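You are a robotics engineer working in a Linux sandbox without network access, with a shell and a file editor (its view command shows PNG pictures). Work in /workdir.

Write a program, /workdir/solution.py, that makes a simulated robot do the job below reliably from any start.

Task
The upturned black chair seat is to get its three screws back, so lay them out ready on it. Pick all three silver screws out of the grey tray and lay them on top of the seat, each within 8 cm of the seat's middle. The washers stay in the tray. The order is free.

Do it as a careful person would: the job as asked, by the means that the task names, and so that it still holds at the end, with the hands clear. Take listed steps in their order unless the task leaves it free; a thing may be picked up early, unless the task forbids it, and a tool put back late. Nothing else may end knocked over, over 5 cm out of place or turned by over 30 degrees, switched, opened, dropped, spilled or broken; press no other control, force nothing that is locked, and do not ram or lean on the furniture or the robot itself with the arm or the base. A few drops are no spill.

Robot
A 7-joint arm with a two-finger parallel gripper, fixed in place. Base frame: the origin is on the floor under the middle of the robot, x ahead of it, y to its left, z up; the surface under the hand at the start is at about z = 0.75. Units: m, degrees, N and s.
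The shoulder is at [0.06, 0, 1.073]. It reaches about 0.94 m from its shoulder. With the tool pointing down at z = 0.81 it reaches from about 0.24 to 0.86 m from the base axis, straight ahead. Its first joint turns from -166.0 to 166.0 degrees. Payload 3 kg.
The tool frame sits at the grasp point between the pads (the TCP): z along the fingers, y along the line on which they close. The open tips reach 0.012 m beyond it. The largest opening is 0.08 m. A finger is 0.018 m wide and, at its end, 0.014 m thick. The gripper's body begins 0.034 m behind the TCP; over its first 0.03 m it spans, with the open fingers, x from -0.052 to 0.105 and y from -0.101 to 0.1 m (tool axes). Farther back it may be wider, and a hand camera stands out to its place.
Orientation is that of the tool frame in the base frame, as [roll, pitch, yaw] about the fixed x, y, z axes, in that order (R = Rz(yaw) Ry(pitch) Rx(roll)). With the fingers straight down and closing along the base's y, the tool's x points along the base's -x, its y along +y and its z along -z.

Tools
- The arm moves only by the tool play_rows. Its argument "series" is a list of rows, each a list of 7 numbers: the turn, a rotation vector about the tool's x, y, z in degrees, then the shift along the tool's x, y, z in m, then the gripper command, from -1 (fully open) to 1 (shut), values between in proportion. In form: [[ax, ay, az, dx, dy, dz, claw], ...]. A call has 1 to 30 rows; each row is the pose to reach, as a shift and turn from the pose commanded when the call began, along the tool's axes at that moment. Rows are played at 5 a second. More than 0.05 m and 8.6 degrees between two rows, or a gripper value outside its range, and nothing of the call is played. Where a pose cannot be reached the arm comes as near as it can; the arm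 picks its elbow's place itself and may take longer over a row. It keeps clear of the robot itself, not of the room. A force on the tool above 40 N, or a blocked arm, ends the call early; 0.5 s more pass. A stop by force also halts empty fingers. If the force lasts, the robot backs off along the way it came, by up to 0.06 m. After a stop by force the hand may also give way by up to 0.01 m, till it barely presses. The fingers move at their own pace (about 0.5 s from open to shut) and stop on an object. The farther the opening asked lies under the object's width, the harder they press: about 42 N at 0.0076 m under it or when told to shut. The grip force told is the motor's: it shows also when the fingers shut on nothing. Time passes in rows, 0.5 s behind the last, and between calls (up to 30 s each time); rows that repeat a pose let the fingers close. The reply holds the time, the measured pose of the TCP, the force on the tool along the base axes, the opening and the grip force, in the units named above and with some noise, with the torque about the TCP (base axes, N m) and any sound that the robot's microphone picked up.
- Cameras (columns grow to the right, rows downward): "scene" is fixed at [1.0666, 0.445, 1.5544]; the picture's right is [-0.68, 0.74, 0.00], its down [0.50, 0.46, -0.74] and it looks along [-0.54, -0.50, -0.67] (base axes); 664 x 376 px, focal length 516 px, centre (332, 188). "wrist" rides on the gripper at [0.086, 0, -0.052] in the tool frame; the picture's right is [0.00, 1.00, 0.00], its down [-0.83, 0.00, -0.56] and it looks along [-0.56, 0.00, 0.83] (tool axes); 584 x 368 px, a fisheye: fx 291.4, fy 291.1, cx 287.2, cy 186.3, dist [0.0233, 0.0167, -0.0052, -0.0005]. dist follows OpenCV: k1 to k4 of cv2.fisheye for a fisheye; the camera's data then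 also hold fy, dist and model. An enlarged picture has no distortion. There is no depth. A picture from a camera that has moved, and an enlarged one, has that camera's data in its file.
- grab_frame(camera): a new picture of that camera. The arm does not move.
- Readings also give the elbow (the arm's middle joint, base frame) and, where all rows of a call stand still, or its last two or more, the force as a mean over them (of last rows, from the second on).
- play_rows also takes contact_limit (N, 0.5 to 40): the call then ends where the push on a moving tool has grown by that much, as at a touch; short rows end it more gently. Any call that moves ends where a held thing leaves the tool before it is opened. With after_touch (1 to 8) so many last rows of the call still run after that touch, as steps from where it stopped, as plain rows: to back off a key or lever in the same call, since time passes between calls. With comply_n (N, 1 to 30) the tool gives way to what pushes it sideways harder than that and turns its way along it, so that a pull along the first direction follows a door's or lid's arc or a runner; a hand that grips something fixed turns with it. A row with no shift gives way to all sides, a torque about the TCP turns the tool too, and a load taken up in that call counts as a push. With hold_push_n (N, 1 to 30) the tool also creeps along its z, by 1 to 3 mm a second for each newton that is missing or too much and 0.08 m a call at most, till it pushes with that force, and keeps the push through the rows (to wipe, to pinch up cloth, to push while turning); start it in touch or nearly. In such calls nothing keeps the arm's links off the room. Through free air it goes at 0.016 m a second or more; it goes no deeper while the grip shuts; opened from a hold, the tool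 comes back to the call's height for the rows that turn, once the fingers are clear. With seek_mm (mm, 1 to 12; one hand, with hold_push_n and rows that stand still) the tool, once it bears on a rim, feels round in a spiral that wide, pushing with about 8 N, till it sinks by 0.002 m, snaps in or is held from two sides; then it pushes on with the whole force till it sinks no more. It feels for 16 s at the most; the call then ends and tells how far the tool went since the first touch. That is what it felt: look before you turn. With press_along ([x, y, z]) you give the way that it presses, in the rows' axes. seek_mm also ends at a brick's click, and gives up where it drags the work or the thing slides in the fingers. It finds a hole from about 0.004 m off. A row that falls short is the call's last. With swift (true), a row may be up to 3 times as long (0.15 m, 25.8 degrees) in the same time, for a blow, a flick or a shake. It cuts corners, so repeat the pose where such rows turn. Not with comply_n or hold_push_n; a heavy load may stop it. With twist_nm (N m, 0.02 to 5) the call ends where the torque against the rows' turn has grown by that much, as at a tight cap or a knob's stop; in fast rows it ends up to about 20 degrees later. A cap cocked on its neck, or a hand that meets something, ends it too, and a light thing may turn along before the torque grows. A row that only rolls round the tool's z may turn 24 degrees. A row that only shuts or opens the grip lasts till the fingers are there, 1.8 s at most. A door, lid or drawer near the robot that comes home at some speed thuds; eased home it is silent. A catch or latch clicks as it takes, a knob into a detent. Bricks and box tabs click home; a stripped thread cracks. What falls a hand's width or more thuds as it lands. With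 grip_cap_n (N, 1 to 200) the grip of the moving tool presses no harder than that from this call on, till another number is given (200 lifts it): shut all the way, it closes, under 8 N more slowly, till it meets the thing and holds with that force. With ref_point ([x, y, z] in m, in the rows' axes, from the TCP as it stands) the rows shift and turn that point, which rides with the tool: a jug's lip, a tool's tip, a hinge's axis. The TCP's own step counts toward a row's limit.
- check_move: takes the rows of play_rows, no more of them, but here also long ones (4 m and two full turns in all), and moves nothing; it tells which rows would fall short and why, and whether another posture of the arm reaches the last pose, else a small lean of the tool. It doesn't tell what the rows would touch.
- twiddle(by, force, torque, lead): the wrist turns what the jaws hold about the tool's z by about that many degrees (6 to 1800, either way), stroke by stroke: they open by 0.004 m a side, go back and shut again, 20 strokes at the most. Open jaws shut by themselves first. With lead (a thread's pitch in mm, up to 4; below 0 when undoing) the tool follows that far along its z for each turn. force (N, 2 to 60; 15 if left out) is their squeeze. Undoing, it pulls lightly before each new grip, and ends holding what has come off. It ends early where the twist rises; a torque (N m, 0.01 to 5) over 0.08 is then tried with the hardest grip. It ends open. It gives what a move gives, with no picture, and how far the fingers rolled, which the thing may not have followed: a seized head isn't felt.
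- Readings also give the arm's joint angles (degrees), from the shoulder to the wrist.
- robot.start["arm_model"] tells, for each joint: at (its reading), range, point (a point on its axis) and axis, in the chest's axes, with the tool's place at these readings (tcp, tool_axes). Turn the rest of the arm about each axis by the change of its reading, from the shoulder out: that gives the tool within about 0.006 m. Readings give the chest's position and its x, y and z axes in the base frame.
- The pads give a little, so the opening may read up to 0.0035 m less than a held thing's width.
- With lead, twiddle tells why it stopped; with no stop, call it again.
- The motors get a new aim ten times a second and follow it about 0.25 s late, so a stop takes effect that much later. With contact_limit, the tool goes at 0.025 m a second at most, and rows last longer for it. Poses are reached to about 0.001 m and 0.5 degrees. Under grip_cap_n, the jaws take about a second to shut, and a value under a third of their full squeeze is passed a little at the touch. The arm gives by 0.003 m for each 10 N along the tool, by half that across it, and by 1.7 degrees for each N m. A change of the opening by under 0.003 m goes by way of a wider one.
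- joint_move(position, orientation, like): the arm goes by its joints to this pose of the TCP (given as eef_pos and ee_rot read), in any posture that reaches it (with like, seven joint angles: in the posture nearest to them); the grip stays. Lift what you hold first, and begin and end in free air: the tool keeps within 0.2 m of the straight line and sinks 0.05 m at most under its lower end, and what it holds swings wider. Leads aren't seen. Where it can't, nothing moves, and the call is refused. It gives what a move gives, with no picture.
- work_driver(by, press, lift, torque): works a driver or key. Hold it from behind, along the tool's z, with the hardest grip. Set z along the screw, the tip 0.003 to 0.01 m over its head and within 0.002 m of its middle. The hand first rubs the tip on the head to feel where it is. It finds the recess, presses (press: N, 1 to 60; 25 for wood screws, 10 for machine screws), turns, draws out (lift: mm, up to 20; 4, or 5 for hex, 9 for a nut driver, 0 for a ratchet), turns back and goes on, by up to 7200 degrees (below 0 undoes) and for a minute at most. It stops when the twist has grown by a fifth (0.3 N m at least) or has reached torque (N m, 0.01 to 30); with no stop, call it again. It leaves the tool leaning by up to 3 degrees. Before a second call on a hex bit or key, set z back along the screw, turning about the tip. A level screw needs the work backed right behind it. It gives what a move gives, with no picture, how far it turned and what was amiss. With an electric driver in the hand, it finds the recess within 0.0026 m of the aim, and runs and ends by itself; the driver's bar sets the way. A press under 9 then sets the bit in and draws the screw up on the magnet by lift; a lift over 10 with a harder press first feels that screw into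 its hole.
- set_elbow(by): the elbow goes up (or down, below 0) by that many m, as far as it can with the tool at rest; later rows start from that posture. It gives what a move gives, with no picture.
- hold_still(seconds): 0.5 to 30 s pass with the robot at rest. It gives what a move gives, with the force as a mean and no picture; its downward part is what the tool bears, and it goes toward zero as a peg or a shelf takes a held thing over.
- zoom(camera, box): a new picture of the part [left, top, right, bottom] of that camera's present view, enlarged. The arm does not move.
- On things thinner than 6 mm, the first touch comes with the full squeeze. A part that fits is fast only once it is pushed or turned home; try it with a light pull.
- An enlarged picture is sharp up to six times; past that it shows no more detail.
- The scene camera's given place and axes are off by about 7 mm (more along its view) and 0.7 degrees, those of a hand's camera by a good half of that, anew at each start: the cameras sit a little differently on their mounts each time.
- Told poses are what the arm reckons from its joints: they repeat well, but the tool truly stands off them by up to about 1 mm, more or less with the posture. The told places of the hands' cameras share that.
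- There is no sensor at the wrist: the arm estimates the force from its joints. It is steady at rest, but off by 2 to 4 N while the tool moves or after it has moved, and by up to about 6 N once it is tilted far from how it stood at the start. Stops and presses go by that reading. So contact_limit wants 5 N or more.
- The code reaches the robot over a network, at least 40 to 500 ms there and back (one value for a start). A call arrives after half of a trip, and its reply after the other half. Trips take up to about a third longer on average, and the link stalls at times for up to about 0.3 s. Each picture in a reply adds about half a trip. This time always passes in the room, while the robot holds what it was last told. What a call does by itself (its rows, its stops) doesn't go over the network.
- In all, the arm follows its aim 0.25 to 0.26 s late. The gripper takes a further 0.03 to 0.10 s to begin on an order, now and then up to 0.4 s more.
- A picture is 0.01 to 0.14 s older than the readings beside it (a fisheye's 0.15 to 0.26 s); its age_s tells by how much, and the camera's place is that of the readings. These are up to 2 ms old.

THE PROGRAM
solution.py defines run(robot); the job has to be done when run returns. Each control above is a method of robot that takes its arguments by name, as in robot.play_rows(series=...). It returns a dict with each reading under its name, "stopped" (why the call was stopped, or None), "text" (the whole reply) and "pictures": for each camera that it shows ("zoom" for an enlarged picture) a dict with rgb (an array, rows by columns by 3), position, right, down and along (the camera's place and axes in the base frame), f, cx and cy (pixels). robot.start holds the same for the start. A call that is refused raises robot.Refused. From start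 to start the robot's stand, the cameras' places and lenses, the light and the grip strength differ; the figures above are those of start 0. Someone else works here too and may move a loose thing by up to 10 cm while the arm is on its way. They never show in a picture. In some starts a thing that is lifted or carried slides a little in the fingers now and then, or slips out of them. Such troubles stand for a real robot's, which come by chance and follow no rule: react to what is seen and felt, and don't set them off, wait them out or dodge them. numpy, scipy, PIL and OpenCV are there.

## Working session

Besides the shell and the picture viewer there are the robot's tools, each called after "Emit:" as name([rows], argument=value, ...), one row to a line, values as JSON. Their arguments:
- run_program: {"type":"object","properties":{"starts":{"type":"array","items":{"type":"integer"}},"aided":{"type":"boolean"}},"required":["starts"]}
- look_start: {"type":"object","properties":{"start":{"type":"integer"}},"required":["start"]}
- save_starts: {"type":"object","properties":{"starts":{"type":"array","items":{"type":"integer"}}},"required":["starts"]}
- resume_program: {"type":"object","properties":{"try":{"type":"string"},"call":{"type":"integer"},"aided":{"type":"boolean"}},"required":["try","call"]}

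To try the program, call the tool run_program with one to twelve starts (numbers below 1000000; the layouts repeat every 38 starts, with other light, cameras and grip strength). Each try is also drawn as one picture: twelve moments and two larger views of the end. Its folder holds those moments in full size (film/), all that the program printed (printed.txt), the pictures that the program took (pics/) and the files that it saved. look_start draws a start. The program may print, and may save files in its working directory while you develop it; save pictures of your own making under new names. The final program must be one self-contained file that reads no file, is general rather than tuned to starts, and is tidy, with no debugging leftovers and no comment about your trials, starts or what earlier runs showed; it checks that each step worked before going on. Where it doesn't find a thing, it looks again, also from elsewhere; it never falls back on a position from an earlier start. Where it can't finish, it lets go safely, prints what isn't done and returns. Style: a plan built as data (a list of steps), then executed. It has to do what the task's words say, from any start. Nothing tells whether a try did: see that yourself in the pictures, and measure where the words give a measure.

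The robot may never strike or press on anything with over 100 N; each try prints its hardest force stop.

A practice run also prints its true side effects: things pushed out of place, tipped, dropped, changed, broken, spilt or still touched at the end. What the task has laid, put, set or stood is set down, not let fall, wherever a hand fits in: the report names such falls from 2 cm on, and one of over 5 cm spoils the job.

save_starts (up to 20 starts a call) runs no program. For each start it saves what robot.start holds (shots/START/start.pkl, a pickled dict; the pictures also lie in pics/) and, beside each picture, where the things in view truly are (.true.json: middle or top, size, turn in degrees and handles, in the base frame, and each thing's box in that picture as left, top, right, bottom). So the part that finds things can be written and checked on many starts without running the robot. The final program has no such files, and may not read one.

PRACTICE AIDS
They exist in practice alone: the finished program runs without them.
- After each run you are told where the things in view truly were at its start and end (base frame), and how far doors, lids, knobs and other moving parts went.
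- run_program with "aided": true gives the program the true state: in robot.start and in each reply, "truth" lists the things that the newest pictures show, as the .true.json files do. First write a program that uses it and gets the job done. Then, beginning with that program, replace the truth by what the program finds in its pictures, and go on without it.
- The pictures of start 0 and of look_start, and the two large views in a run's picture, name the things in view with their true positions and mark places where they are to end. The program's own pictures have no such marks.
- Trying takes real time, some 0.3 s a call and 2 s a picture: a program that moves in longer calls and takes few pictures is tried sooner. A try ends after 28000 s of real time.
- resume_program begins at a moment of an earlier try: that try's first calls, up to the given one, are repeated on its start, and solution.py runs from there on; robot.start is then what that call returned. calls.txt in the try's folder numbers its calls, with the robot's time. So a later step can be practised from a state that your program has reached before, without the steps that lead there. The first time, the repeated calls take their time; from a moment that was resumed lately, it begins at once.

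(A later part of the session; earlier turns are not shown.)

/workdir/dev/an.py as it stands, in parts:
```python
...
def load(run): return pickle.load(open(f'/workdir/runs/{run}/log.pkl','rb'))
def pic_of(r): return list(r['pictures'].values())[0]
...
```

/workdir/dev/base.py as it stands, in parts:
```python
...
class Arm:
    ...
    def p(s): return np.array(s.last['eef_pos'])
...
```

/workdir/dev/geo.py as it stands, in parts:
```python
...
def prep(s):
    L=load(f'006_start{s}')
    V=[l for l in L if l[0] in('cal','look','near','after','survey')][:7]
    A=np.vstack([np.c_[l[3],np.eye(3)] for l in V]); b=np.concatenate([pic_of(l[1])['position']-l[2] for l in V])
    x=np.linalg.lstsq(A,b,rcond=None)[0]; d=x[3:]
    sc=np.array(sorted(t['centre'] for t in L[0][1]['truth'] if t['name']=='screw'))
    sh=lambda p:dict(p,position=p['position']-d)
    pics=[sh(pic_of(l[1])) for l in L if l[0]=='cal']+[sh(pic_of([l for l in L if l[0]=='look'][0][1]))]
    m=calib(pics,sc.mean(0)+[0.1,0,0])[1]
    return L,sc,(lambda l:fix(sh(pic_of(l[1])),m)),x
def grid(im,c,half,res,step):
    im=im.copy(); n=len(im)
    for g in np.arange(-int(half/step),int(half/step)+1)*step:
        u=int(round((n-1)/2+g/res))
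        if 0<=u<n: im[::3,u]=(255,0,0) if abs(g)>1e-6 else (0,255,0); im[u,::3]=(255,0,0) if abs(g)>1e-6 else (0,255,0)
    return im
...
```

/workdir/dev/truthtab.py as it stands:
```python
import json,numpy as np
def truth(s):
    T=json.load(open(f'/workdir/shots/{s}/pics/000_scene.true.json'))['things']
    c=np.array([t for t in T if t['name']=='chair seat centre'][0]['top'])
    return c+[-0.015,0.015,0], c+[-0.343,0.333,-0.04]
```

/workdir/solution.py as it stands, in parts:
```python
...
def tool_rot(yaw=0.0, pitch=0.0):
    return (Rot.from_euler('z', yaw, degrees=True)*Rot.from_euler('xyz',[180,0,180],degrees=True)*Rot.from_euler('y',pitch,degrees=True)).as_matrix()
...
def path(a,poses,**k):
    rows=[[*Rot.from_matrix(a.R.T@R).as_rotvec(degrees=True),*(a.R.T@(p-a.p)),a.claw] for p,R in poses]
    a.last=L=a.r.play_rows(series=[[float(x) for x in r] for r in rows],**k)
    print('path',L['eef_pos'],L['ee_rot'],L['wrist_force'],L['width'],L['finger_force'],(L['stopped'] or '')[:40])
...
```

View /workdir/v/m.png

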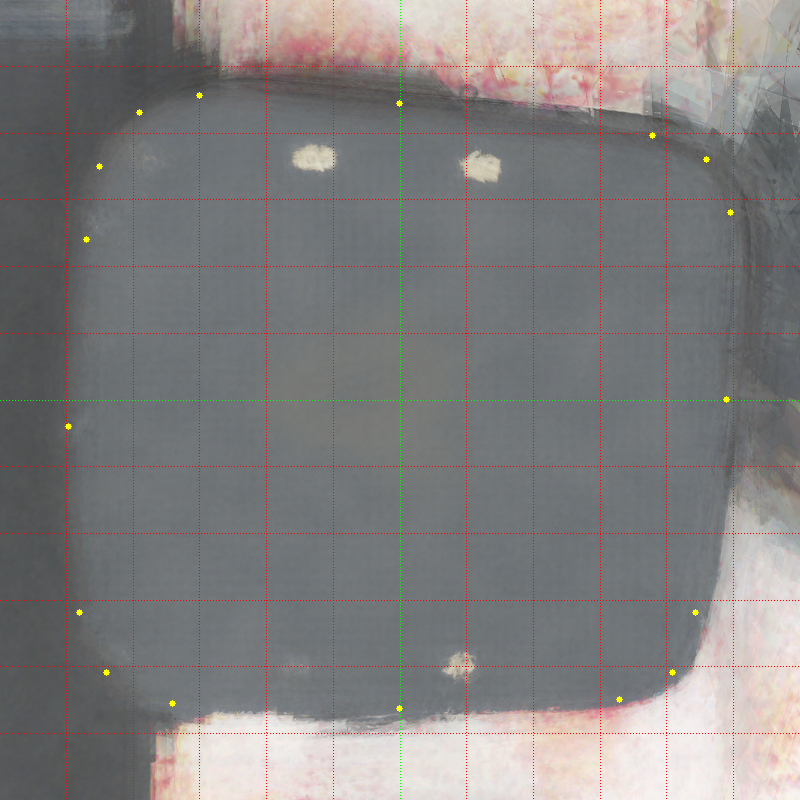

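```bash
cd /workdir; mkdir -p src; cat > src/a_head.py <<'E'
"""Take the three screws out of the tray and lay them on the middle of the chair seat.

Things are found by matching their outlines to the edges in top-down views made
from the camera pictures. The job is a list of steps; each step checks its own
result, and after a setback the list is built anew from what is still to do.
"""
from collections import deque, namedtuple
from dataclasses import dataclass, replace
from itertools import combinations, product

import cv2
import numpy as np
from scipy import ndimage, optimize
from scipy.spatial.transform import Rotation

# The things (m). Outlines are given about each thing's own middle.
TABLE_Z = 0.75
SEAT_Z = TABLE_Z + 0.08
SEAT_OUTLINE = np.array([
    (-0.235, 0.12), (-0.225, 0.175), (-0.195, 0.215), (-0.15, 0.232), (0.0, 0.225),
    (0.19, 0.2), (0.23, 0.18), (0.248, 0.14), (0.247, 0.0), (0.226, -0.16),
    (0.208, -0.207), (0.165, -0.227), (0.0, -0.234), (-0.17, -0.23), (-0.22, -0.205),
    (-0.24, -0.16), (-0.248, -0.02)])
TRAY_FLOOR_Z = TABLE_Z + 0.012
TRAY_RIM_Z = TABLE_Z + 0.04
TRAY_RIM = np.array([0.088, 0.061])
TRAY_MOUTH = np.array([0.071, 0.044])
TRAY_FLOOR = np.array([0.067, 0.04])
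SCREW_COUNT = 3
SCREW_LENGTH = 0.026
HEAD_RADIUS = 0.0055
SHANK_RADIUS = 0.003
TIP_TO_HEAD = 0.0225
SHANK_PROFILE = ((0.0, SHANK_RADIUS), (0.021, SHANK_RADIUS))
HEAD_PROFILE = ((0.0205, 0.0046), (0.0215, HEAD_RADIUS), (0.023, 0.0053),
                (0.0247, 0.0042), (SCREW_LENGTH, 0.0022))
WASHER_RADII = (0.009, 0.0032)
WASHER_HEIGHT = 0.0016

E
cat > src/b_vision.py <<'E'

# ---------------------------------------------------------------- geometry

UP = np.array([0.0, 0.0, 1.0])


def at_height(points, z):
    """The same places on the floor plan, at height z."""
    flat = np.asarray(points, float)[..., :2]
    return np.concatenate([flat, np.full(flat.shape[:-1] + (1,), z)], axis=-1)


def plan_distance(a, b):
    return np.linalg.norm(np.asarray(a)[..., :2] - np.asarray(b)[..., :2], axis=-1)


def turned(points, yaw):
    c, s = np.cos(np.radians(yaw)), np.sin(np.radians(yaw))
    return np.asarray(points) @ np.array([[c, s], [-s, c]])


def rectangle(half):
    return half * np.array([(1, 1), (-1, 1), (-1, -1), (1, -1)])


def circle(radius, count=24):
    angles = np.linspace(0, 2 * np.pi, count, endpoint=False)
    return radius * np.c_[np.cos(angles), np.sin(angles)]


def hull(points):
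    order = cv2.convexHull(np.float32(1000 * points), returnPoints=False)
    return points[order.ravel()]


def outside_by(polygon, points):
    """How far the points lie outside a convex polygon; below zero inside."""
    sides = np.roll(polygon, -1, axis=0) - polygon
    normals = np.c_[sides[:, 1], -sides[:, 0]] / np.linalg.norm(sides, axis=1)[:, None]
    normals *= np.sign(normals[0] @ (polygon[0] - polygon.mean(axis=0)))
    return (np.asarray(points)[..., :2] @ normals.T - (normals * polygon).sum(axis=1)).max(axis=-1)


def edge_samples(polygon, spacing):
    """Evenly spaced points round a polygon, and the doubled angle of the normal at each."""
    corners = np.append(polygon @ [1, 1j], polygon[0] @ [1, 1j])
    sides = np.diff(corners)
    run = np.r_[0, np.cumsum(abs(sides))]
    marks = np.arange(spacing / 2, run[-1], spacing)
    side = np.searchsorted(run, marks) - 1
    way = sides[side] / abs(sides[side])
    points = corners[side] + way * (marks - run[side])
    return np.c_[points.real, points.imag], -way ** 2


@dataclass(frozen=True)
class Place:
    """Where a thing is on the floor plan, and how well its outline matched there."""
    xy: np.ndarray
    yaw: float = 0.0
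    score: float = 0.0

    def put(self, outline):
        return self.xy + turned(outline, self.yaw)


@dataclass(frozen=True)
class Screw:
    """A screw whose head is at xy. Lying, it points along yaw."""
    xy: np.ndarray
    yaw: float
    posture: str
    ground: float
    score: float = 0.0

    @property
    def head(self):
        rise = {"standing": TIP_TO_HEAD, "lying": HEAD_RADIUS,
                "on its head": SCREW_LENGTH - TIP_TO_HEAD}[self.posture]
        return at_height(self.xy, self.ground + rise)

    @property
    def axis(self):
        """The way from the head to the tip."""
        if self.posture != "lying":
            return -UP if self.posture == "standing" else UP
        dip = (HEAD_RADIUS - SHANK_RADIUS) / TIP_TO_HEAD
        return at_height(turned([np.sqrt(1 - dip ** 2), 0], self.yaw), -dip)

    @property
    def tip(self):
        return self.head + TIP_TO_HEAD * self.axis

    @property
    def middle(self):
        return self.tip - SCREW_LENGTH / 2 * self.axis

    def surface(self, profile):
        """Rings of points on the shank or the head."""
        axis = self.axis
        across = at_height(turned([0, 1], self.yaw), 0)
        ring = circle(1.0) @ np.array([across, np.cross(axis, across)])
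        return np.vstack([self.tip - along * axis + radius * ring for along, radius in profile])


# ---------------------------------------------------------------- pictures

@dataclass(frozen=True)
class View:
    """A picture with its camera: the rows of axes are right, down and along."""
    rgb: np.ndarray
    position: np.ndarray
    axes: np.ndarray
    focal: np.ndarray
    centre: np.ndarray
    fisheye: object

    @classmethod
    def of(cls, picture):
        return cls(np.asarray(picture["rgb"], np.uint8), np.array(picture["position"], float),
                   np.array([picture["right"], picture["down"], picture["along"]], float),
                   np.array([picture["f"], picture.get("fy", picture["f"])]),
                   np.array([picture["cx"], picture["cy"]]),
                   picture["dist"] if picture.get("model") == "fisheye" else None)

    def remounted(self, error):
        """The view with the camera shifted and turned along its own axes."""
        return replace(self, position=self.position + error[:3] @ self.axes,
                       axes=Rotation.from_rotvec(error[3:]).as_matrix() @ self.axes)

    def pixels(self, points):
        local = (points - self.position) @ self.axes.T
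        flat = local[..., :2] / np.maximum(local[..., 2:], 1e-3)
        if self.fisheye is not None:
            radius = np.maximum(np.linalg.norm(flat, axis=-1, keepdims=True), 1e-9)
            angle = np.arctan(radius)
            flat = flat / radius * angle * np.polyval([*self.fisheye[::-1], 1], angle ** 2)
        return self.centre + self.focal * flat

    def cast(self, points, z):
        """Where the lines of sight through the points meet the level z."""
        rays = points - self.position
        return self.position[:2] + rays[..., :2] * (z - self.position[2]) / rays[..., 2:]


class TopView:
    """A square of the level z as seen in a view, with the direction of its edges."""

    def __init__(self, view, centre, z, half, step, blur=1.0):
        self.view, self.z, self.step = view, z, step
        self.origin = np.asarray(centre)[:2] - half
        ticks = np.arange(round(2 * half / step) + 1) * step
        self.grid = self.origin + np.stack(np.meshgrid(ticks, ticks), axis=-1)
        pixels = np.float32(view.pixels(at_height(self.grid, z)) - 0.5)
        self.seen = ((pixels > 0) & (pixels < np.array(view.rgb.shape[1::-1]) - 1)).all(axis=-1)
        light = np.sqrt(np.float32(view.rgb) / 255)
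        shrink = view.focal[0] * step / np.linalg.norm(at_height(centre, z) - view.position)
        if shrink > 1:
            light = cv2.GaussianBlur(light, (0, 0), shrink / 2)
        self.image = cv2.remap(light, pixels, None, cv2.INTER_LINEAR, borderMode=cv2.BORDER_REPLICATE)
        self.edges = self._edges(blur)

    def _edges(self, blur):
        """Per pixel, the doubled angle of the gradient; its size nears 1 on a clear edge."""
        smooth = cv2.GaussianBlur(self.image, (0, 0), blur)
        slope = cv2.Sobel(smooth, -1, 1, 0) + 1j * cv2.Sobel(smooth, -1, 0, 1)
        energy = (abs(slope) ** 2).sum(axis=-1)
        grain = np.median(energy[self.seen]) if self.seen.any() else 0.0
        return self.seen * (slope ** 2).sum(axis=-1) / (energy + 4 * grain + 1e-4)

    def read(self, values, points):
        return ndimage.map_coordinates(values, ((points - self.origin) / self.step).T[::-1], order=1)

    def fit(self, points, normals):
        """How well an outline agrees with the edges, from -1 to 1."""
        return float((self.read(self.edges, points) * normals.conj()).real.mean())

    def fit_everywhere(self, offsets, normals):
        """The same for the outline put about each pixel in turn."""
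        cells = np.rint(offsets / self.step).astype(int)
        reach = abs(cells).max()
        kernel = np.zeros((2 * reach + 1,) * 2, complex)
        np.add.at(kernel, (cells[:, 1] + reach, cells[:, 0] + reach), normals / len(normals))
        return sum(cv2.filter2D(np.float32(part(self.edges)), -1, np.float32(part(kernel)),
                                borderType=cv2.BORDER_CONSTANT) for part in (np.real, np.imag))

    def peaks(self, scores, least, apart, most):
        """Row and column of the best local maxima."""
        summit = scores == ndimage.maximum_filter(scores, round(2 * apart / self.step) + 1)
        cells = np.argwhere(summit & (scores > least))
        return sorted(map(tuple, cells), key=lambda cell: -scores[cell])[:most]


def polish(fit, guess, steps):
    """Climb from guess (a Place or a Screw) to the xy and yaw that fit best."""
    def moved(change):
        return replace(guess, xy=guess.xy + change[:2] * steps[0], yaw=guess.yaw + change[2] * steps[1])

    best = optimize.minimize(
        lambda change: -fit(moved(change)), np.zeros(3), method="Nelder-Mead",
        options={"initial_simplex": np.vstack([np.zeros(3), np.eye(3)]),
                 "xatol": 0.15, "fatol": 0.005, "maxfev": 60})
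    return replace(moved(best.x), score=-best.fun)


def join(samples):
    return tuple(np.concatenate(part) for part in zip(*samples))


def locate(top, rings, yaws):
    """The best place for a thing made of level outlines, given as (polygon, height)."""
    def outline(place):
        return join(edge_samples(top.view.cast(at_height(place.put(polygon), z), top.z), 2 * top.step)
                    for polygon, z in rings)

    centre = top.grid.mean(axis=(0, 1))
    best = Place(centre, score=-1.0)
    for yaw in yaws:
        points, normals = outline(Place(centre, yaw))
        scores = top.fit_everywhere(points - centre, normals)
        cell = np.unravel_index(scores.argmax(), scores.shape)
        if scores[cell] > best.score:
            best = Place(top.grid[cell], yaw, scores[cell])
    return polish(lambda place: top.fit(*outline(place)), best, (top.step, 1.5))


def find_seat(view, near, within):
    top = TopView(view, near, SEAT_Z, within + 0.3, 0.005, blur=1.5)
    return locate(top, [(SEAT_OUTLINE, SEAT_Z)], range(0, 360, 6))


def find_tray(view, near, within, step):
    top = TopView(view, near, TRAY_RIM_Z, within + 0.1, step)
    rings = [(rectangle(TRAY_RIM), TRAY_RIM_Z), (rectangle(TRAY_MOUTH), TRAY_RIM_Z - 0.004)]
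    return locate(top, rings, range(-90, 90, 3))


def screw_outline(top, screw):
    """The free edges of the shank and of the head as they show in a top view."""
    shank, head = (hull(top.view.cast(screw.surface(profile), top.z))
                   for profile in (SHANK_PROFILE, HEAD_PROFILE))
    parts = []
    for own, other in ((shank, head), (head, shank)):
        points, normals = edge_samples(own, 0.0007)
        free = outside_by(other, points) > 0.0004
        parts.append((points[free], normals[free]))
    return parts


def screw_fit(top, screw):
    """Head and shank both have to fit, unless the head hides the shank."""
    shank, head = screw_outline(top, screw)
    fits = [top.fit(*part) for part in (shank, head) if len(part[0]) > 12]
    return (min(fits) + top.fit(*join([shank, head]))) / 2


def screw_guesses(top, like, on_ground):
    """Rough places of screws in the posture of like."""
    lying = like.posture == "lying"
    yaws = range(0, 360, 10) if lying else [0]
    maps = []
    for yaw in yaws:
        shank, head = screw_outline(top, replace(like, yaw=yaw))
        scores = [top.fit_everywhere(points - like.xy, normals)
                  for points, normals in ([head, shank] if lying else [head])]
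        maps.append(np.min(scores, axis=0))
    best, scores = np.argmax(maps, axis=0), np.max(maps, axis=0) * on_ground(top.grid)
    return [replace(like, xy=top.grid[cell], yaw=yaws[best[cell]])
            for cell in top.peaks(scores, 0.3, 0.004, 8)]


def find_screws(view, centre, half, ground, on_ground):
    """Every fair match of a screw on one level, rivals for the same picture part included."""
    found = []
    for posture in ("standing", "lying", "on its head"):
        like = Screw(np.asarray(centre)[:2], 0.0, posture, ground)
        top = TopView(view, centre, like.head[2], half, 0.0005)
        for guess in screw_guesses(top, like, on_ground):
            found.append(polish(lambda screw: screw_fit(top, screw), guess, (0.0005, 4.0)))
    return found


def find_washers(view, tray):
    top = TopView(view, tray.xy, TRAY_FLOOR_Z + WASHER_HEIGHT, 0.09, 0.0005)
    scores = top.fit_everywhere(*join(edge_samples(circle(radius, 48), 0.0007) for radius in WASHER_RADII))
    scores *= outside_by(tray.put(rectangle(TRAY_FLOOR)), top.grid) < 0
    return [Place(top.grid[cell], score=scores[cell]) for cell in top.peaks(scores, 0.3, 0.008, 8)]
E
cat src/a_head.py src/b_vision.py > dev/vis.py; cd dev; cat > t1.py <<'E'
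import pickle,time
from vis import *
from truthtab import truth
for s in range(38):
    d=pickle.load(open(f'../shots/{s}/start.pkl','rb')); c,t=truth(s); o=[]; t0=time.time()
    for k in ('scene','wrist'):
        v=View.of(d['pictures'][k])
        a=find_seat(v,(0.6,0),0.5); b=find_tray(v,(0.55,0),0.55,0.003)
        o.append(f'{k} seat {np.round((a.xy-c[:2])*1000)} {a.yaw:.0f} {a.score:.2f} tray {np.round((b.xy-t[:2])*1000)} {b.yaw:.0f} {b.score:.2f}')
    print(s,' | '.join(o),f'{time.time()-t0:.0f}s')
E
python3 t1.py | tr -d '.' | tr -s ' '
```

```text
0 scene seat [-12 -39] -0 058 tray [-10 -28] 1 077 | wrist seat [-13 -1] 1 062 tray [-6 -4] -0 072 3s
1 scene seat [-4 -4] 2 057 tray [ 2 -7] 0 077 | wrist seat [ 0 10] 1 055 tray [3 9] -0 067 3s
2 scene seat [-679 426] 91 062 tray [10 -8] -0 074 | wrist seat [-287 771] 207 028 tray [-0 0] 1 068 3s
3 scene seat [-7 1] -1 070 tray [-2 1] 0 064 | wrist seat [13 -1] 1 063 tray [ 8 -1] -0 072 3s
4 scene seat [ -9 -11] 1 055 tray [ 4 -10] -0 070 | wrist seat [-40 511] 178 040 tray [-3 -5] 0 068 3s
5 scene seat [1 9] 1 057 tray [11 8] 0 083 | wrist seat [-3 -8] 1 053 tray [ 4 -9] 0 069 3s
6 scene seat [-23 -8] 0 059 tray [-11 -1] 1 072 | wrist seat [-1 -9] -0 059 tray [ 1 -20] -1 063 3s
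7 scene seat [-20 -4] 0 057 tray [ -6 -12] -0 071 | wrist seat [-28 -1] 93 044 tray [-4 9] 0 069 3s
8 scene seat [-17 -14] -0 065 tray [-14 -16] 0 067 | wrist seat [-28 -1] 93 053 tray [13 -6] 3 046 3s
9 scene seat [ 1 -2] 2 052 tray [9 0] -1 075 | wrist seat [-15 0] 0 059 tray [ 156 -617] -4 036 3s
10 scene seat [-10 -9] 1 074 tray [-7 -9] 0 073 | wrist seat [-116 21] 5 032 tray [-13 -0] 0 073 3s
11 scene seat [-14 5] 0 074 tray [-9 -0] 1 070 | wrist seat [ 0 -5] -0 064 tray [ 2 -19] 0 060 3s
12 scene seat [13 6] 1 077 tray [18 8] -1 073 | wrist seat [-19 9] -0 054 tray [-4 -3] -1 073 3s
13 scene seat [-5 -3] -0 068 tray [ 2 -9] 0 065 | wrist seat [-25 14] 265 040 tray [-0 -3] 0 070 3s
14 scene seat [-18 -2] 2 055 tray [-14 0] -0 079 | wrist seat [-5 -4] 0 058 tray [ 363 -720] -30 038 3s
15 scene seat [12 -4] 1 056 tray [14 -8] 1 077 | wrist seat [-3 -2] 1 061 tray [-3 -5] -0 067 3s
16 scene seat [-12 3] -0 051 tray [-9 -0] -1 058 | wrist seat [-9 1] 1 060 tray [ -8 -10] 0 054 3s
17 scene seat [ 11 -17] 0 056 tray [11 -0] 0 069 | wrist seat [-1 -1] 1 067 tray [ -2 -21] 0 062 3s
18 scene seat [ 1 -1] -1 071 tray [3 1] 1 074 | wrist seat [-14 0] -1 068 tray [-3 -5] -1 070 3s
19 scene seat [ -3 -13] 2 054 tray [ -9 -10] 1 075 | wrist seat [-12 -2] 2 047 tray [ -8 -20] 3 059 3s
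20 scene seat [ 15 -15] 0 075 tray [17 -3] -0 078 | wrist seat [-20 6] 1 050 tray [-8 -1] -1 072 3s
21 scene seat [ -8 -15] -1 063 tray [ -7 -11] -1 066 | wrist seat [-12 14] -2 054 tray [ 1 -0] 0 076 3s
22 scene seat [-1 32] -1 058 tray [ 3 21] -0 074 | wrist seat [-9 -6] 1 055 tray [ 3 -1] -1 070 3s
23 scene seat [-19 10] 1 059 tray [-8 10] -0 069 | wrist seat [-28 12] 89 042 tray [ 2 -1] -0 071 3s
24 scene seat [ 5 -3] -1 072 tray [ 15 -11] 0 070 | wrist seat [7 6] -0 066 tray [5 2] 0 075 3s
25 scene seat [21 -3] 1 071 tray [22 -4] 1 074 | wrist seat [-12 5] 0 064 tray [ -1 -15] -0 052 3s
26 scene seat [ -7 -19] 1 068 tray [ -1 -20] -0 072 | wrist seat [-14 2] 0 053 tray [-1 -2] -1 072 3s
27 scene seat [ 1 -1] 0 064 tray [4 3] 0 080 | wrist seat [ 6 10] -1 062 tray [1 2] -0 073 3s
28 scene seat [-7 -2] 1 058 tray [-1 -5] 0 072 | wrist seat [-11 -0] 180 047 tray [ 4 -0] 0 073 3s
29 scene seat [26 14] -1 046 tray [38 8] -0 070 | wrist seat [-2 4] 1 060 tray [ 2 -15] 0 053 3s
30 scene seat [-18 15] 0 059 tray [ 2 36] -2 068 | wrist seat [-13 3] 1 045 tray [-0 -3] -1 067 3s
31 scene seat [7 2] 1 061 tray [15 -2] -1 077 | wrist seat [-4 3] -0 075 tray [-6 -2] 0 068 3s
32 scene seat [11 9] 1 056 tray [22 5] -0 079 | wrist seat [-6 7] -0 070 tray [ 4 -4] -0 077 3s
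33 scene seat [ -0 -16] 1 073 tray [ -5 -10] -0 071 | wrist seat [-23 3] -1 053 tray [ 148 -605] -9 036 3s
34 scene seat [-653 471] 92 059 tray [23 -0] 0 077 | wrist seat [-2 1] 0 056 tray [ 1 -7] -1 068 3s
35 scene seat [ 5 -0] 0 080 tray [7 3] -0 073 | wrist seat [ 1 -6] -1 061 tray [ 3 -3] -1 074 3s
36 scene seat [-2 0] -1 083 tray [ 7 -3] -0 078 | wrist seat [-45 19] 85 038 tray [-4 0] 0 074 3s
37 scene seat [-24 -6] -1 068 tray [ -0 -19] -1 060 | wrist seat [-15 -8] -0 051 tray [ -2 -24] -1 051 3s
```

```bash
cd /workdir; python3 - <<'E'
s=open('src/a_head.py').read()
s=s.replace("TRAY_FLOOR_Z =","""SEAT_TAPES = np.array([(-0.187, 0.182), (-0.064, 0.181), (0.061, 0.174),
                       (-0.205, -0.194), (-0.077, -0.199), (0.045, -0.199)])
TAPE_RADIUS = 0.012
TRAY_FLOOR_Z =""",1)
open('src/a_head.py','w').write(s)
s=open('src/b_vision.py').read()
a=s.index("def locate("); b=s.index("def screw_outline")
s=s[:a]+'''def locate(top, parts, yaws):
    """The best place for a thing whose parts, of equal weight, are (level polygons, height)."""
    def outline(place):
        samples = [join(edge_samples(top.view.cast(at_height(place.put(polygon), z), top.z), top.step)
                        for polygon in polygons) for polygons, z in parts]
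        share = np.mean([len(points) for points, _ in samples])
        return join((points, normals * share / len(points)) for points, normals in samples)

    centre = top.grid.mean(axis=(0, 1))
    best = Place(centre, score=-1.0)
    for yaw in yaws:
        points, normals = outline(Place(centre, yaw))
        scores = top.fit_everywhere(points - centre, normals)
        cell = np.unravel_index(scores.argmax(), scores.shape)
        if scores[cell] > best.score:
            best = Place(top.grid[cell], yaw, scores[cell])
    return polish(lambda place: top.fit(*outline(place)), best, (top.step, 1.5))


def find_seat(view, near, within):
    top = TopView(view, near, SEAT_Z, within + 0.3, 0.005, blur=1.2)
    tapes = [tape + circle(TAPE_RADIUS) for tape in SEAT_TAPES]
    return locate(top, [([SEAT_OUTLINE], SEAT_Z), (tapes, SEAT_Z)], range(-180, 180, 3))


def find_tray(view, near, within, step):
    top = TopView(view, near, TRAY_RIM_Z, within + 0.1, step)
    parts = [([rectangle(TRAY_RIM)], TRAY_RIM_Z), ([rectangle(TRAY_MOUTH)], TRAY_RIM_Z - 0.004)]
    return locate(top, parts, range(-90, 90, 3))


'''+s[b:]
open('src/b_vision.py','w').write(s)
E
cat src/a_head.py src/b_vision.py > dev/vis.py; cd dev; cat > t1.py <<'E'
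import pickle,time
from vis import *
from truthtab import truth
out={}
for s in range(38):
    d=pickle.load(open(f'../shots/{s}/start.pkl','rb')); c,t=truth(s)
    for k in ('scene','wrist'):
        v=View.of(d['pictures'][k])
        a=find_seat(v,(0.6,0),0.5)
        out.setdefault(k,[]).append(f'{np.linalg.norm(a.xy-c[:2])*1000:.0f}/{a.score*100:.0f}')
for k in out: print(k,' '.join(out[k]))
E
python3 t1.py
cat > t2.py <<'E'
from geo import prep,load,pic_of
from vis import *
import time
for s in (1,4,7):
    L,sc,F,x=prep(s)
    for l in L:
        if l[0] not in ('lookz','nearz','afterz','after','survey','scene'): continue
        T=l[1]['truth']; c=sc.mean(0)
        if l[0]=='scene': v=View.of(pic_of(l[1]))
        else: v=View.of(F(l))
        t0=time.time()
        if l[0] in('survey','scene','after'):
            a=find_seat(v,(0.8,0),0.15); print(s,l[0],np.round(a.xy-c[:2]-[0.333,-0.3197],3),round(a.yaw),round(a.score,2)); continue
        g=0.83 if l[0]=='afterz' else 0.762
        cen=l[2] if l[0]!='lookz' else c
        f=find_screws(v,cen,0.07 if l[0]!='nearz' else 0.05,g,lambda p:np.ones(p.shape[:-1]))
        tr=np.array([t['centre'] for t in T if t['name']=='screw'])
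        print(s,l[0],f'{time.time()-t0:.1f}s',[f"{q.posture[:2]} {q.score:.2f} {np.linalg.norm(tr-q.middle,axis=1).min()*1000:.1f}" for q in sorted(f,key=lambda q:-q.score)[:6]])
E
python3 t2.py | tr -d "'"
```

```text
scene 41/44 1/67 7/65 3/70 1/52 15/61 17/61 17/67 11/58 7/64 12/72 6/70 17/75 2/70 18/63 12/64 12/64 23/38 2/68 10/57 20/63 21/59 28/54 14/62 9/73 23/73 11/67 3/68 4/68 28/56 24/65 7/66 19/55 18/56 15/63 7/76 0/81 21/64
wrist 4/59 9/55 684/16 14/52 522/26 7/51 8/55 29/28 117/30 6/60 8/32 7/60 10/48 11/33 2/60 3/61 2/58 5/53 3/61 2/41 6/51 8/53 12/43 8/35 13/62 2/62 2/50 9/57 10/42 8/53 7/43 5/66 4/64 11/57 3/55 11/50 3/36 6/44
1 survey [0.001 0.002] 0 0.63
1 lookz 0.9s [st 0.95 0.9, st 0.94 1.1, st 0.84 0.9, st 0.61 19.7, st 0.61 21.6, ly 0.58 58.5]
1 scene [-0.001 -0.001] 1 0.68
1 nearz 0.6s [st 0.83 1.4, st 0.67 1.6, ly 0.66 11.2, ly 0.51 15.4, on 0.46 1.1, ly 0.45 9.7]
1 after [0.003 0.001] 0 0.4
1 afterz 0.8s [ly 0.83 0.8, on 0.52 12.3, st 0.45 9.3, st 0.41 20.3, ly 0.39 1.0, ly 0.35 10.0]
1 lookz 0.9s [st 0.94 1.1, st 0.84 1.1, st 0.62 38.9, st 0.61 39.8, ly 0.57 58.3, on 0.55 38.4]
1 scene [-0.002 -0.001] 1 0.68
1 nearz 0.6s [st 0.68 1.5, st 0.68 2.1, ly 0.62 11.5, ly 0.53 14.5, st 0.47 10.0, on 0.45 1.6]
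1 after [0.003 0.002] 0 0.4
1 afterz 0.8s [ly 0.77 0.7, ly 0.76 0.9, on 0.50 9.6, ly 0.45 0.6, ly 0.45 7.7, st 0.41 10.0]
1 lookz 0.9s [st 0.84 1.2, st 0.61 57.9, ly 0.59 58.7, st 0.59 58.5, ly 0.57 50.4, on 0.55 56.7]
1 scene [-0.002 -0.001] 1 0.68
1 nearz 0.6s [ly 0.62 13.1, st 0.56 1.7, ly 0.43 56.5, ly 0.40 15.2, ly 0.40 48.0, ly 0.40 43.5]
1 after [0.005 0.002] 0 0.35
1 afterz 0.9s [ly 0.78 1.0, ly 0.77 0.9, ly 0.73 1.6, on 0.46 12.3, on 0.46 10.5, ly 0.43 0.7]
4 survey [0.001 0.001] 0 0.63
4 lookz 0.9s [st 0.94 1.5, st 0.93 1.3, st 0.84 1.5, st 0.64 17.7, st 0.60 20.6, on 0.56 21.0]
4 scene [-0.001 -0.001] 0 0.51
4 nearz 0.6s [st 0.80 1.4, st 0.66 2.0, ly 0.64 12.8, on 0.51 2.4, st 0.49 6.0, on 0.48 2.0]
4 after [0.003 0.001] 0 0.41
4 afterz 0.7s [ly 0.76 0.5, on 0.50 12.9, ly 0.40 5.8, st 0.39 9.7, ly 0.37 2.0, ly 0.36 0.7]
4 lookz 0.8s [st 0.93 1.7, st 0.79 2.0, st 0.62 37.8, on 0.60 39.5, st 0.58 37.8, ly 0.54 48.2]
4 scene [-0.001 -0.001] 0 0.51
4 nearz 0.6s [st 0.62 2.5, ly 0.60 14.9, ly 0.56 11.1, st 0.53 1.0, ly 0.47 11.9, ly 0.46 9.5]
4 after [0.002 0.002] 0 0.41
4 afterz 0.8s [ly 0.80 0.8, ly 0.74 0.5, ly 0.42 7.8, on 0.40 9.6, ly 0.38 0.6, ly 0.37 1.0]
4 lookz 0.9s [st 0.83 2.0, st 0.61 57.4, on 0.55 57.5, ly 0.51 56.0, ly 0.50 48.2, ly 0.50 80.1]
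4 scene [-0.001 -0.001] 0 0.51
4 nearz 0.6s [st 0.62 1.7, ly 0.54 13.0, st 0.49 6.5, ly 0.43 20.6, ly 0.41 27.9, ly 0.39 53.6]
4 after [0.002 0.002] 0 0.35
4 afterz 0.8s [ly 0.77 0.7, ly 0.72 0.6, ly 0.69 0.6, on 0.50 13.1, ly 0.47 9.1, ly 0.43 0.6]
7 survey [0.001 0.002] 0 0.56
7 lookz 0.9s [st 0.96 2.2, st 0.96 1.8, st 0.75 2.2, st 0.58 21.0, st 0.57 18.1, on 0.54 19.1]
7 scene [-0.016 -0.006] -1 0.65
7 nearz 0.6s [st 0.79 2.5, st 0.58 3.4, ly 0.57 11.8, st 0.50 11.0, ly 0.48 14.5, ly 0.47 10.6]
7 after [0.004 0.001] 0 0.4
7 afterz 0.6s [ly 0.62 0.8, on 0.42 19.1, st 0.41 20.0, ly 0.40 2.4, ly 0.35 2.0, ly 0.32 6.9]
7 lookz 0.8s [st 0.93 1.7, st 0.73 2.3, st 0.62 39.5, st 0.61 38.6, on 0.57 36.8, on 0.57 37.7]
7 scene [-0.016 -0.006] -1 0.65
7 nearz 0.6s [st 0.65 2.3, st 0.64 3.3, ly 0.56 11.6, ly 0.53 16.5, on 0.48 10.4, ly 0.48 9.1]
7 after [0.003 0.002] 0 0.39
7 afterz 0.8s [ly 0.72 0.5, ly 0.56 3.8, st 0.51 20.7, ly 0.48 2.1, on 0.48 10.2, on 0.47 12.9]
7 lookz 0.8s [st 0.78 2.2, st 0.60 58.0, st 0.59 57.7, on 0.56 55.8, on 0.51 56.2, ly 0.50 80.3]
7 scene [-0.016 -0.006] 0 0.65
7 nearz 0.6s [st 0.57 2.5, ly 0.47 11.9, ly 0.40 19.0, ly 0.39 53.1, ly 0.39 46.3, ly 0.37 19.1]
7 after [0.004 0.002] 0 0.33
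7 afterz 0.8s [ly 0.71 0.7, ly 0.69 1.4, on 0.48 9.9, ly 0.46 2.0, st 0.43 20.7, on 0.42 12.3]
```

```bash
cd /workdir/dev; cat > t3.py <<'E'
from geo import prep,load,pic_of,sv
from vis import *
ims=[]
for s,tag,k in ((1,'nearz',2),(7,'nearz',0),(4,'nearz',1),(7,'afterz',1),(1,'afterz',0),(7,'lookz',2)):
    L,sc,F,x=prep(s)
    l=[l for l in L if l[0]==tag][k]; v=View.of(F(l))
    if tag=='afterz':
        t=min([t for t in l[1]['truth'] if t['name']=='screw'],key=lambda t:np.linalg.norm(t['centre']-l[2]))
        q=Screw(np.array(t['centre'][:2])-turned([0.0095,0],t['yaw']+90),t['yaw']+90,'lying',0.83)
    else: q=Screw(sc[k][:2],0,'standing',0.762)
    top=TopView(v,q.xy+[-0.004*(tag!='afterz')+0.006*(tag=='afterz'),0],q.head[2],0.025,0.0005)
    q=polish(lambda s:screw_fit(top,s),q,(0.0005,4))
    big=TopView(v,top.grid.mean((0,1)),q.head[2],0.025,0.0002)
    im=(big.image*255).astype(np.uint8).copy()
    I=big.image**2; tint=cv2.GaussianBlur((I[...,0]+I[...,1])/2-I[...,2],(0,0),1.5)/cv2.GaussianBlur(I.mean(2)+0.02,(0,0),1.5)
    tv=np.clip(128+(tint-np.median(tint))*400,0,255).astype(np.uint8)
    for pts,n in screw_outline(top,q):
        f=(top.read(top.edges,pts)*n.conj()).real
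        for p,ff in zip(pts,f): cv2.circle(im,tuple(np.rint((p-big.origin)/big.step).astype(int).tolist()),1,(0,255,0) if ff>0.5 else (255,0,0),-1)
    ims.append(np.vstack([im,np.dstack([tv]*3)]))
sv('m.png',np.hstack(ims))
E
python3 t3.py
```

```text
(no output)
```

View /workdir/v/m.png

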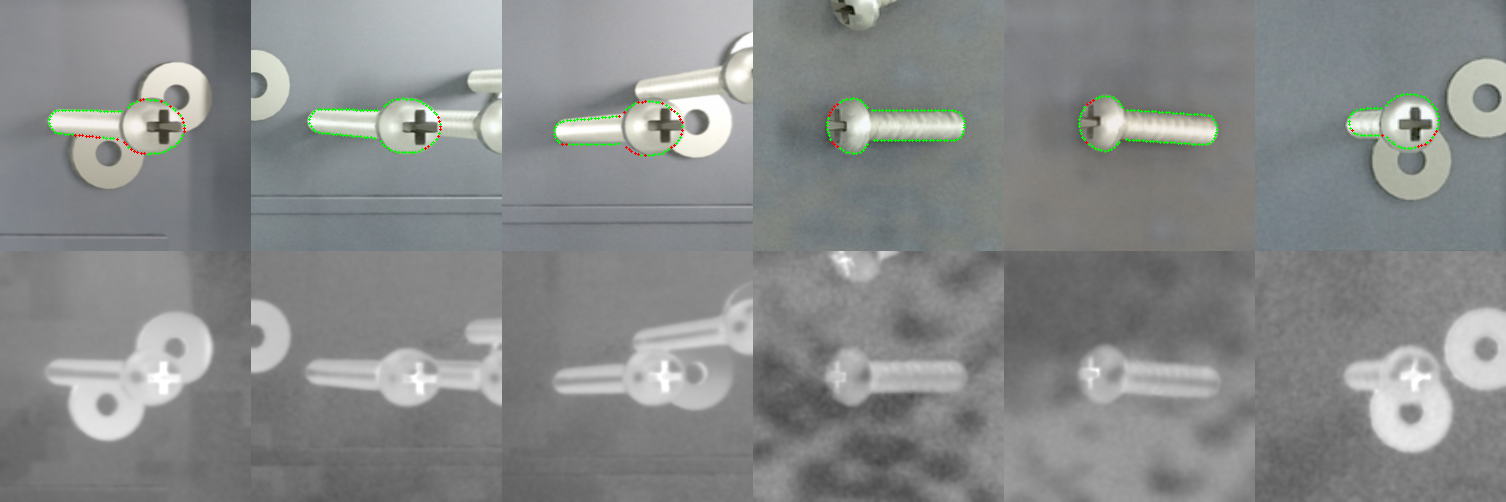

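```bash
cd /workdir; cat >> src/a_head.py <<'E'
# The hand (m), in the tool frame.
FULL_OPENING = 0.08
TIP_REACH = 0.012
FINGER_HALF_WIDTH = 0.009
FINGER_THICKNESS = 0.014
BODY_X, BODY_Y, BODY_Z = (-0.052, 0.105), (-0.101, 0.101), (-0.034, -0.064)

# How the job is done.
GRIP_FORCE = 20.0
TOUCH_FORCE = 6.0
TRAVEL_Z = SEAT_Z + 0.06
LAY_LEAN = 20.0
SLOTS = ((-0.004, -0.038), (-0.004, -0.002), (-0.004, 0.034))
GOAL_RADIUS = 0.058
MOST_SETBACKS = 14

# The least outline fits that count as a find.
SEAT_FIT = 0.3
TRAY_FIT = 0.5
SCREW_FIT = 0.55
SCREW_FIT_AGAIN = 0.42
WASHER_FIT = 0.5


class Setback(Exception):
    """A step did not have its result."""


class Slipped(Setback):
    """The screw has left the fingers."""

E
cat > src/c_arm.py <<'E'


# ---------------------------------------------------------------- arm and cameras

class Pose(namedtuple("Pose", "position yaw pitch")):
    """Fingers down. At yaw 0 the camera is on the robot's side; pitch lifts that side."""

    @property
    def axes(self):
        return Rotation.from_euler("ZY", [self.yaw, 180 + self.pitch], degrees=True).as_matrix()

    def at(self, z):
        return self._replace(position=at_height(self.position, z))

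    def raised(self, by):
        return self.at(self.position[2] + by)


class Arm:
    def __init__(self, robot):
        self.robot = robot
        self.opening = FULL_OPENING
        self.holding = False
        self.pose = Pose(None, 0.0, 0.0)
        self._note(robot.start)

    def _note(self, reply):
        self.width = reply["width"]
        self.axes = Rotation.from_euler("xyz", reply["ee_rot"], degrees=True).as_matrix()
        yaw = np.degrees(np.arctan2(-self.axes[0, 1], self.axes[1, 1]))
        yaw += 360 * round((self.pose.yaw - yaw) / 360)
        self.pose = Pose(np.array(reply["eef_pos"]), yaw, np.degrees(np.arcsin(self.axes[2, 0])))

    def _row(self, pose):
        turn = Rotation.from_matrix(self.axes.T @ pose.axes).as_rotvec(degrees=True)
        shift = self.axes.T @ (pose.position - self.pose.position)
        return [float(value) for value in (*turn, *shift, 1 - 2 * self.opening / FULL_OPENING)]

    def _between(self, waypoints, stride):
        poses = []
        for a, b in zip([self.pose, *waypoints], waypoints):
            turn = np.hypot(b.yaw - a.yaw, b.pitch - a.pitch)
            count = int(max(np.linalg.norm(b.position - a.position) / stride, turn / 7.5)) + 1
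            poses += [Pose(*(p + (q - p) * (i + 1) / count for p, q in zip(a, b))) for i in range(count)]
        return poses

    def follow(self, waypoints, stride=0.035, rest=1, **limits):
        """Go straight from pose to pose. Tells whether something stopped the arm."""
        poses = self._between(waypoints, stride) + [waypoints[-1]] * rest
        for first in range(0, len(poses), 20):
            part = poses[first:first + 20]
            reply = self.robot.play_rows(series=[self._row(pose) for pose in part], **limits)
            self.pose = part[len(part) // 2]
            self._note(reply)
            if self.holding and self.width < SHANK_RADIUS:
                self.holding = False
                raise Slipped("the screw slipped out of the fingers")
            if reply["stopped"]:
                return True
        return False

    def move(self, *waypoints, stride=0.035):
        """A move through free air that has to arrive."""
        goal = waypoints[-1]
        for _ in range(2):
            if self.follow(waypoints, stride):
                if self.holding:
                    self.follow([self.pose], rest=3)
                raise Setback("the arm was stopped on its way")
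            if np.linalg.norm(self.pose.position - goal.position) < 0.004:
                return
            waypoints = [goal]
        raise Setback("the arm fell short of its goal")

    def travel(self, goal, stride=0.035):
        """Up, across and down, clear of the seat and the tray."""
        way = [goal.at(max(goal.position[2], TRAVEL_Z)), goal]
        if self.pose.position[2] < TRAVEL_Z - 0.005:
            way.insert(0, self.pose.at(TRAVEL_Z))
        self.move(*way, stride=stride)

    def feel_down(self, goal):
        """Sink slowly to goal or to the first touch; tells whether it touched."""
        return self.follow([goal], stride=0.003, contact_limit=TOUCH_FORCE)

    def set_opening(self, opening):
        self.holding, self.opening = False, opening
        self.follow([self.pose], rest=2)

    def shut(self):
        self.opening = 0.0
        self.follow([self.pose], rest=5, grip_cap_n=GRIP_FORCE)

    def reaches(self, *poses):
        steps = self._between(poses, stride=0.3)
        steps = steps[::-1][::len(steps) // 25 + 1][::-1]
        return "fall short" not in self.robot.check_move(series=[self._row(pose) for pose in steps])["text"]


class Eyes:
    """The two cameras, with corrections for how they sit on their mounts."""

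    def __init__(self, robot):
        self.robot = robot
        self.wrist_shift = np.zeros(3)
        self.wrist_error = np.zeros(6)
        self.scene_shift = np.zeros(3)

    def scene(self):
        view = View.of(self.robot.grab_frame(camera="scene")["pictures"]["scene"])
        return replace(view, position=view.position + self.scene_shift)

    def wrist(self):
        return self.corrected(View.of(self.robot.grab_frame(camera="wrist")["pictures"]["wrist"]))

    def wrist_enlarged(self, share, top):
        """A square from the middle columns; its size and top edge are shares of the height."""
        rows, columns = np.shape(self.robot.start["pictures"]["wrist"]["rgb"])[:2]
        box = [(columns - share * rows) / 2, top * rows, (columns + share * rows) / 2, (top + share) * rows]
        reply = self.robot.zoom(camera="wrist", box=[round(edge) for edge in box])
        return self.corrected(View.of(reply["pictures"]["zoom"]))

    def corrected(self, view):
        return replace(view, position=view.position + self.wrist_shift).remounted(self.wrist_error)

    def calibrate(self, shots, centre):
        """Fit the wrist camera's corrections to shots of the table: (view, TCP, tool axes)."""
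        links = np.vstack([np.c_[axes, -np.eye(3)] for _, _, axes in shots])
        levers = np.concatenate([view.position - tcp for view, tcp, _ in shots])
        shift = np.linalg.lstsq(links, levers, rcond=None)[0][3:] * [1, 1, 0]
        views = [replace(view, position=view.position + shift) for view, _, _ in shots]
        matches = table_matches(views, centre)

        def misfits(error):
            fixed = [view.remounted(error) for view in views]
            gaps = [np.subtract(*(fixed[i].cast(fixed[i].position + rays @ fixed[i].axes, TABLE_Z)
                                  for i, rays in pair)).ravel() for pair in matches]
            return np.r_[np.concatenate(gaps) / 0.0003, error[:3] / 0.005, error[3:] / 0.007]

        error = np.zeros(6)
        for tolerance in (16, 4, 1):
            error = optimize.least_squares(misfits, error, loss="cauchy", f_scale=tolerance, x_scale=0.003).x
        if (abs(misfits(error)) < 2).sum() < 120 or abs(error).max() > 0.04:
            raise Setback("the wrist camera's pictures of the table do not agree")
        self.wrist_shift, self.wrist_error = shift, error


def table_matches(views, centre):
    """For each pair of views, the lines of sight (camera axes) to table marks that both show."""
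    sift = cv2.SIFT_create(contrastThreshold=0.02)
    marks = []
    for view in views:
        top = TopView(view, centre, TABLE_Z, 0.2, 0.001)
        grey = np.uint8(255 * top.image.mean(axis=-1))
        keys, looks = sift.detectAndCompute(grey, np.uint8(top.seen))
        if len(keys) < 20:
            raise Setback("too few marks on the table to check the wrist camera")
        marks.append((at_height(top.origin + top.step * np.array([key.pt for key in keys]), TABLE_Z), looks))
    matches = []
    for i, j in combinations(range(len(views)), 2):
        pairs = cv2.BFMatcher(crossCheck=True).match(marks[i][1], marks[j][1])
        a = marks[i][0][[pair.queryIdx for pair in pairs]]
        b = marks[j][0][[pair.trainIdx for pair in pairs]]
        close = plan_distance(a, b) < 0.035
        matches.append([(k, (points[close] - views[k].position) @ views[k].axes.T)
                        for k, points in ((i, a), (j, b))])
    return matches


# ---------------------------------------------------------------- grasps

Grasp = namedtuple("Grasp", "pose opening screw end_to_end cost")


def bearing(point):
    return np.degrees(np.arctan2(point[1], point[0]))


def hand_points(pose, opening):
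    """Points on the underside of the hand: of the fingers with the gap between them, and of the body."""
    span = opening / 2 + FINGER_THICKNESS
    across = (-FINGER_HALF_WIDTH, 0, FINGER_HALF_WIDTH)
    fingers = [*product(across, np.linspace(-span, span, 13), (TIP_REACH, -0.005)),
               *product(across, (-span - 0.012, span + 0.012), (-0.02,))]
    body = list(product(np.linspace(*BODY_X, 6), np.linspace(*BODY_Y, 7), BODY_Z))
    axes = pose.axes
    return [pose.position + np.array(part) @ axes.T for part in (fingers, body)]


def room_from_screws(points, screws):
    room = np.inf
    for screw in screws:
        spine = np.linspace(screw.head, screw.tip, 6)
        radii = np.r_[HEAD_RADIUS, [SHANK_RADIUS] * 5]
        aside = plan_distance(points[:, None], spine) - radii
        room = min(room, np.maximum(aside, points[:, 2:] - spine[:, 2] - radii).min())
    return room


def room_from_furniture(points, ground, tray, seat):
    """The least gap between the points and what rises above the ground."""
    walls = np.maximum(outside_by(tray.put(rectangle(TRAY_RIM)), points),
                       -outside_by(tray.put(rectangle(TRAY_FLOOR)), points))
    cushion = outside_by(seat.put(hull(SEAT_OUTLINE)), points) - 0.012
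    return min((np.maximum(aside, points[:, 2] - top).min()
                for aside, top in ((walls, TRAY_RIM_Z), (cushion, SEAT_Z)) if top > ground), default=np.inf)


def grasp_choices(screw):
    """Ways to take the screw, each with a cost for how far it is from the plain way."""
    ahead = bearing(screw.xy)
    lying = screw.posture == "lying"
    for twist, pitch in product(range(0, 360, 15), (0, -15, 20, 35)):
        yaw = (screw.yaw + twist - ahead + 90) % 360 + ahead - 90
        askew = abs((twist + 90) % 180 - 90) if lying else 0
        end_to_end = askew >= 75
        if yaw > ahead + 195 or (askew > 45 and not end_to_end) or (pitch and end_to_end):
            continue
        if end_to_end:
            point, size, askew = screw.middle, SCREW_LENGTH, 120 - askew
        else:
            point, size = screw.head, 2 * HEAD_RADIUS + askew * 0.0001
        axes = Pose(None, yaw, pitch).axes
        for spare, along in product((0.013, 0.009, 0.006), (0, -0.0025, 0.0025, -0.005, 0.005)):
            if lying:
                lowest = FINGER_HALF_WIDTH * abs(axes[2, 0]) - TIP_REACH * axes[2, 2]
                inside = along - 0.0001 * pitch
                depth = (point[2] - screw.ground - lowest - 0.001 - inside * axes[2, 0]) / axes[2, 2]
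            else:
                point, inside, depth = at_height(screw.xy, screw.ground + TIP_TO_HEAD), along, 0.002
            if depth > TIP_REACH - 0.001:
                continue
            pose = Pose(point - axes @ [inside, 0, depth], yaw, pitch)
            cost = (askew / 10 + abs(pitch) / 6 + abs(along) * 500 + (0.013 - spare) * 200
                    + abs(yaw - ahead / 2) / 90)
            yield Grasp(pose, size + spare, screw, end_to_end, cost)


def ranked_grasps(screws, bystanders, washers, tray, seat):
    """The grasps on any of the screws that have room, best first."""
    ranked = []
    for screw in screws:
        others = [other for other in [*screws, *bystanders] if other is not screw]
        for grasp in grasp_choices(screw):
            fingers, body = hand_points(grasp.pose, grasp.opening)
            room = min(room_from_screws(fingers, others),
                       room_from_furniture(fingers, screw.ground, tray, seat),
                       room_from_furniture(body, 0.0, tray, seat) - 0.003)
            if room < 0:
                continue
            low = fingers[fingers[:, 2] < TRAY_FLOOR_Z + 0.004]
            brushed = sum((plan_distance(low, washer.xy) < WASHER_RADII[0] + 0.001).any() for washer in washers)
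            cost = grasp.cost + 1200 * max(0.005 - room, 0) + 3 * brushed
            ranked.append(grasp._replace(cost=cost + 10 * plan_distance(screw.xy, [0, 0])))
    return sorted(ranked, key=lambda grasp: grasp.cost)
E
cat > dev/harness.py <<'E'


# ---- practice harness (never part of the final program)
import pickle as _pickle, zlib as _zlib, time as _time
class _Spy:
    def __init__(s, robot):
        s._r=robot; s.start=robot.start; s.Refused=robot.Refused; s.log=[('start',{},robot.start)]; s.hook=None
    def __getattr__(s,name):
        f=getattr(s._r,name)
        def call(**k):
            r=s.hook(s,name,k) if s.hook else None
            if r is None: r=f(**k)
            s.log.append((name,k,r)); return r
        return call
_run=run
def run(robot):
    spy=_Spy(robot); spy.hook=globals().get('_hook'); t=_time.time()
    try: globals().get('_main',_run)(spy)
    finally: _pickle.dump(spy.log,open('log.pkl','wb'))
E
cat > dev/scatter.py <<'E'

def _main(robot):
    rng=np.random.default_rng(_zlib.crc32(robot.start['pictures']['wrist']['rgb'].tobytes()))
    arm=Arm(robot); eyes=Eyes(robot)
    T=robot.start['truth']
    seat=np.array([t for t in T if t['name']=='chair seat centre'][0]['top'])+[-0.015,0.015,0]
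    tray=seat+[-0.328,0.318,0]
    shots=[]
    for yaw,pitch,d in ((-40,0,0.02),(50,0,0.02),(0,25,0.04)):
        arm.travel(Pose(at_height(tray[:2]+[d,0],0.94),yaw,pitch)); shots.append((eyes.wrist(),arm.pose.position,arm.axes))
    eyes.calibrate(shots,tray[:2]+[0.08,0])
    data=[]
    def look(p,g,yaw):
        pitch=20 if np.hypot(*p[:2])<0.7 else 0
        arm.travel(Pose(at_height(p[:2]+turned([0.04 if pitch else -0.01,0],yaw),g+(0.128 if pitch else 0.12)),yaw,pitch))
        v=eyes.wrist_enlarged(0.8,0); data.append(('look',dict(vars(v)),p[:2],robot.log[-1][2]['truth'],seat,tray)); return robot.log[-1][2]['truth']
    look(tray,0.762,0)
    places=[tray[:2]+rng.uniform(-1,1,2)*[0.06,0.045], tray[:2]+rng.uniform(-1,1,2)*[0.04,0.03]+[0.02,-0.12],
            tray[:2]+rng.uniform(-1,1,2)*[0.04,0.03]+[0.15,0.05], seat[:2]+rng.uniform(-1,1,2)*[0.04,0.03]+[-0.15,0.14], tray[:2]+rng.uniform(-1,1,2)*[0.02,0.02]]
    pick=rng.choice(5,3,replace=False)
    sc=sorted(t['centre'] for t in T if t['name']=='screw')
    for s,k in zip(sc,sorted(pick,key=lambda k:k in(0,4))):
        arm.opening=0.024; g=Pose(at_height(s,0.7865),0,0)
        arm.travel(g.raised(0.045)); v=eyes.wrist_enlarged(0.5,0.3); data.append(('hover',dict(vars(v)),np.array(s[:2]),robot.log[-1][2]['truth'],seat,tray))
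        arm.move(g); arm.shut()
        arm.travel(Pose(at_height(places[k],0.89),rng.uniform(-40,90),rng.uniform(-15,15))); arm.set_opening(0.08)
    eyes.scene(); T=robot.log[-1][2]['truth']
    arm.travel(Pose(np.array([0.48,0.15,1.1]),0,10)); v=eyes.wrist(); T=T+robot.log[-1][2]['truth']; data.append(('survey',dict(vars(v)),seat[:2],T,seat,tray))
    seen=[]
    for t in T:
        c=np.array(t.get('centre',[0,0,0]))
        if t['name']!='screw' or any(np.linalg.norm(c-q)<0.004 for q in seen) or c[2]<0.7: continue
        seen.append(c); print(np.round(c-tray,3),t['tilt'])
        g=0.83 if c[2]>0.82 else 0.762
        for yaw in (0,60): look(c[:2]+rng.uniform(-0.04,0.04,2),g,yaw)
    _pickle.dump(data,open('data.pkl','wb'))
E
(cat src/a_head.py src/b_vision.py src/c_arm.py; echo "def run(robot): pass"; cat dev/harness.py dev/scatter.py) > solution.py; python3 -c "
import solution as s,numpy as np
print(s.Pose(None,30,20).axes.round(3))
import sys; sys.path.insert(0,'dev'); import base; print(base.tool_rot(30,20).round(3))"
```

```text
[[-0.814 -0.5   -0.296]
 [-0.47   0.866 -0.171]
 [ 0.342  0.    -0.94 ]]
[[-0.814 -0.5   -0.296]
 [-0.47   0.866 -0.171]
 [ 0.342  0.    -0.94 ]]
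```

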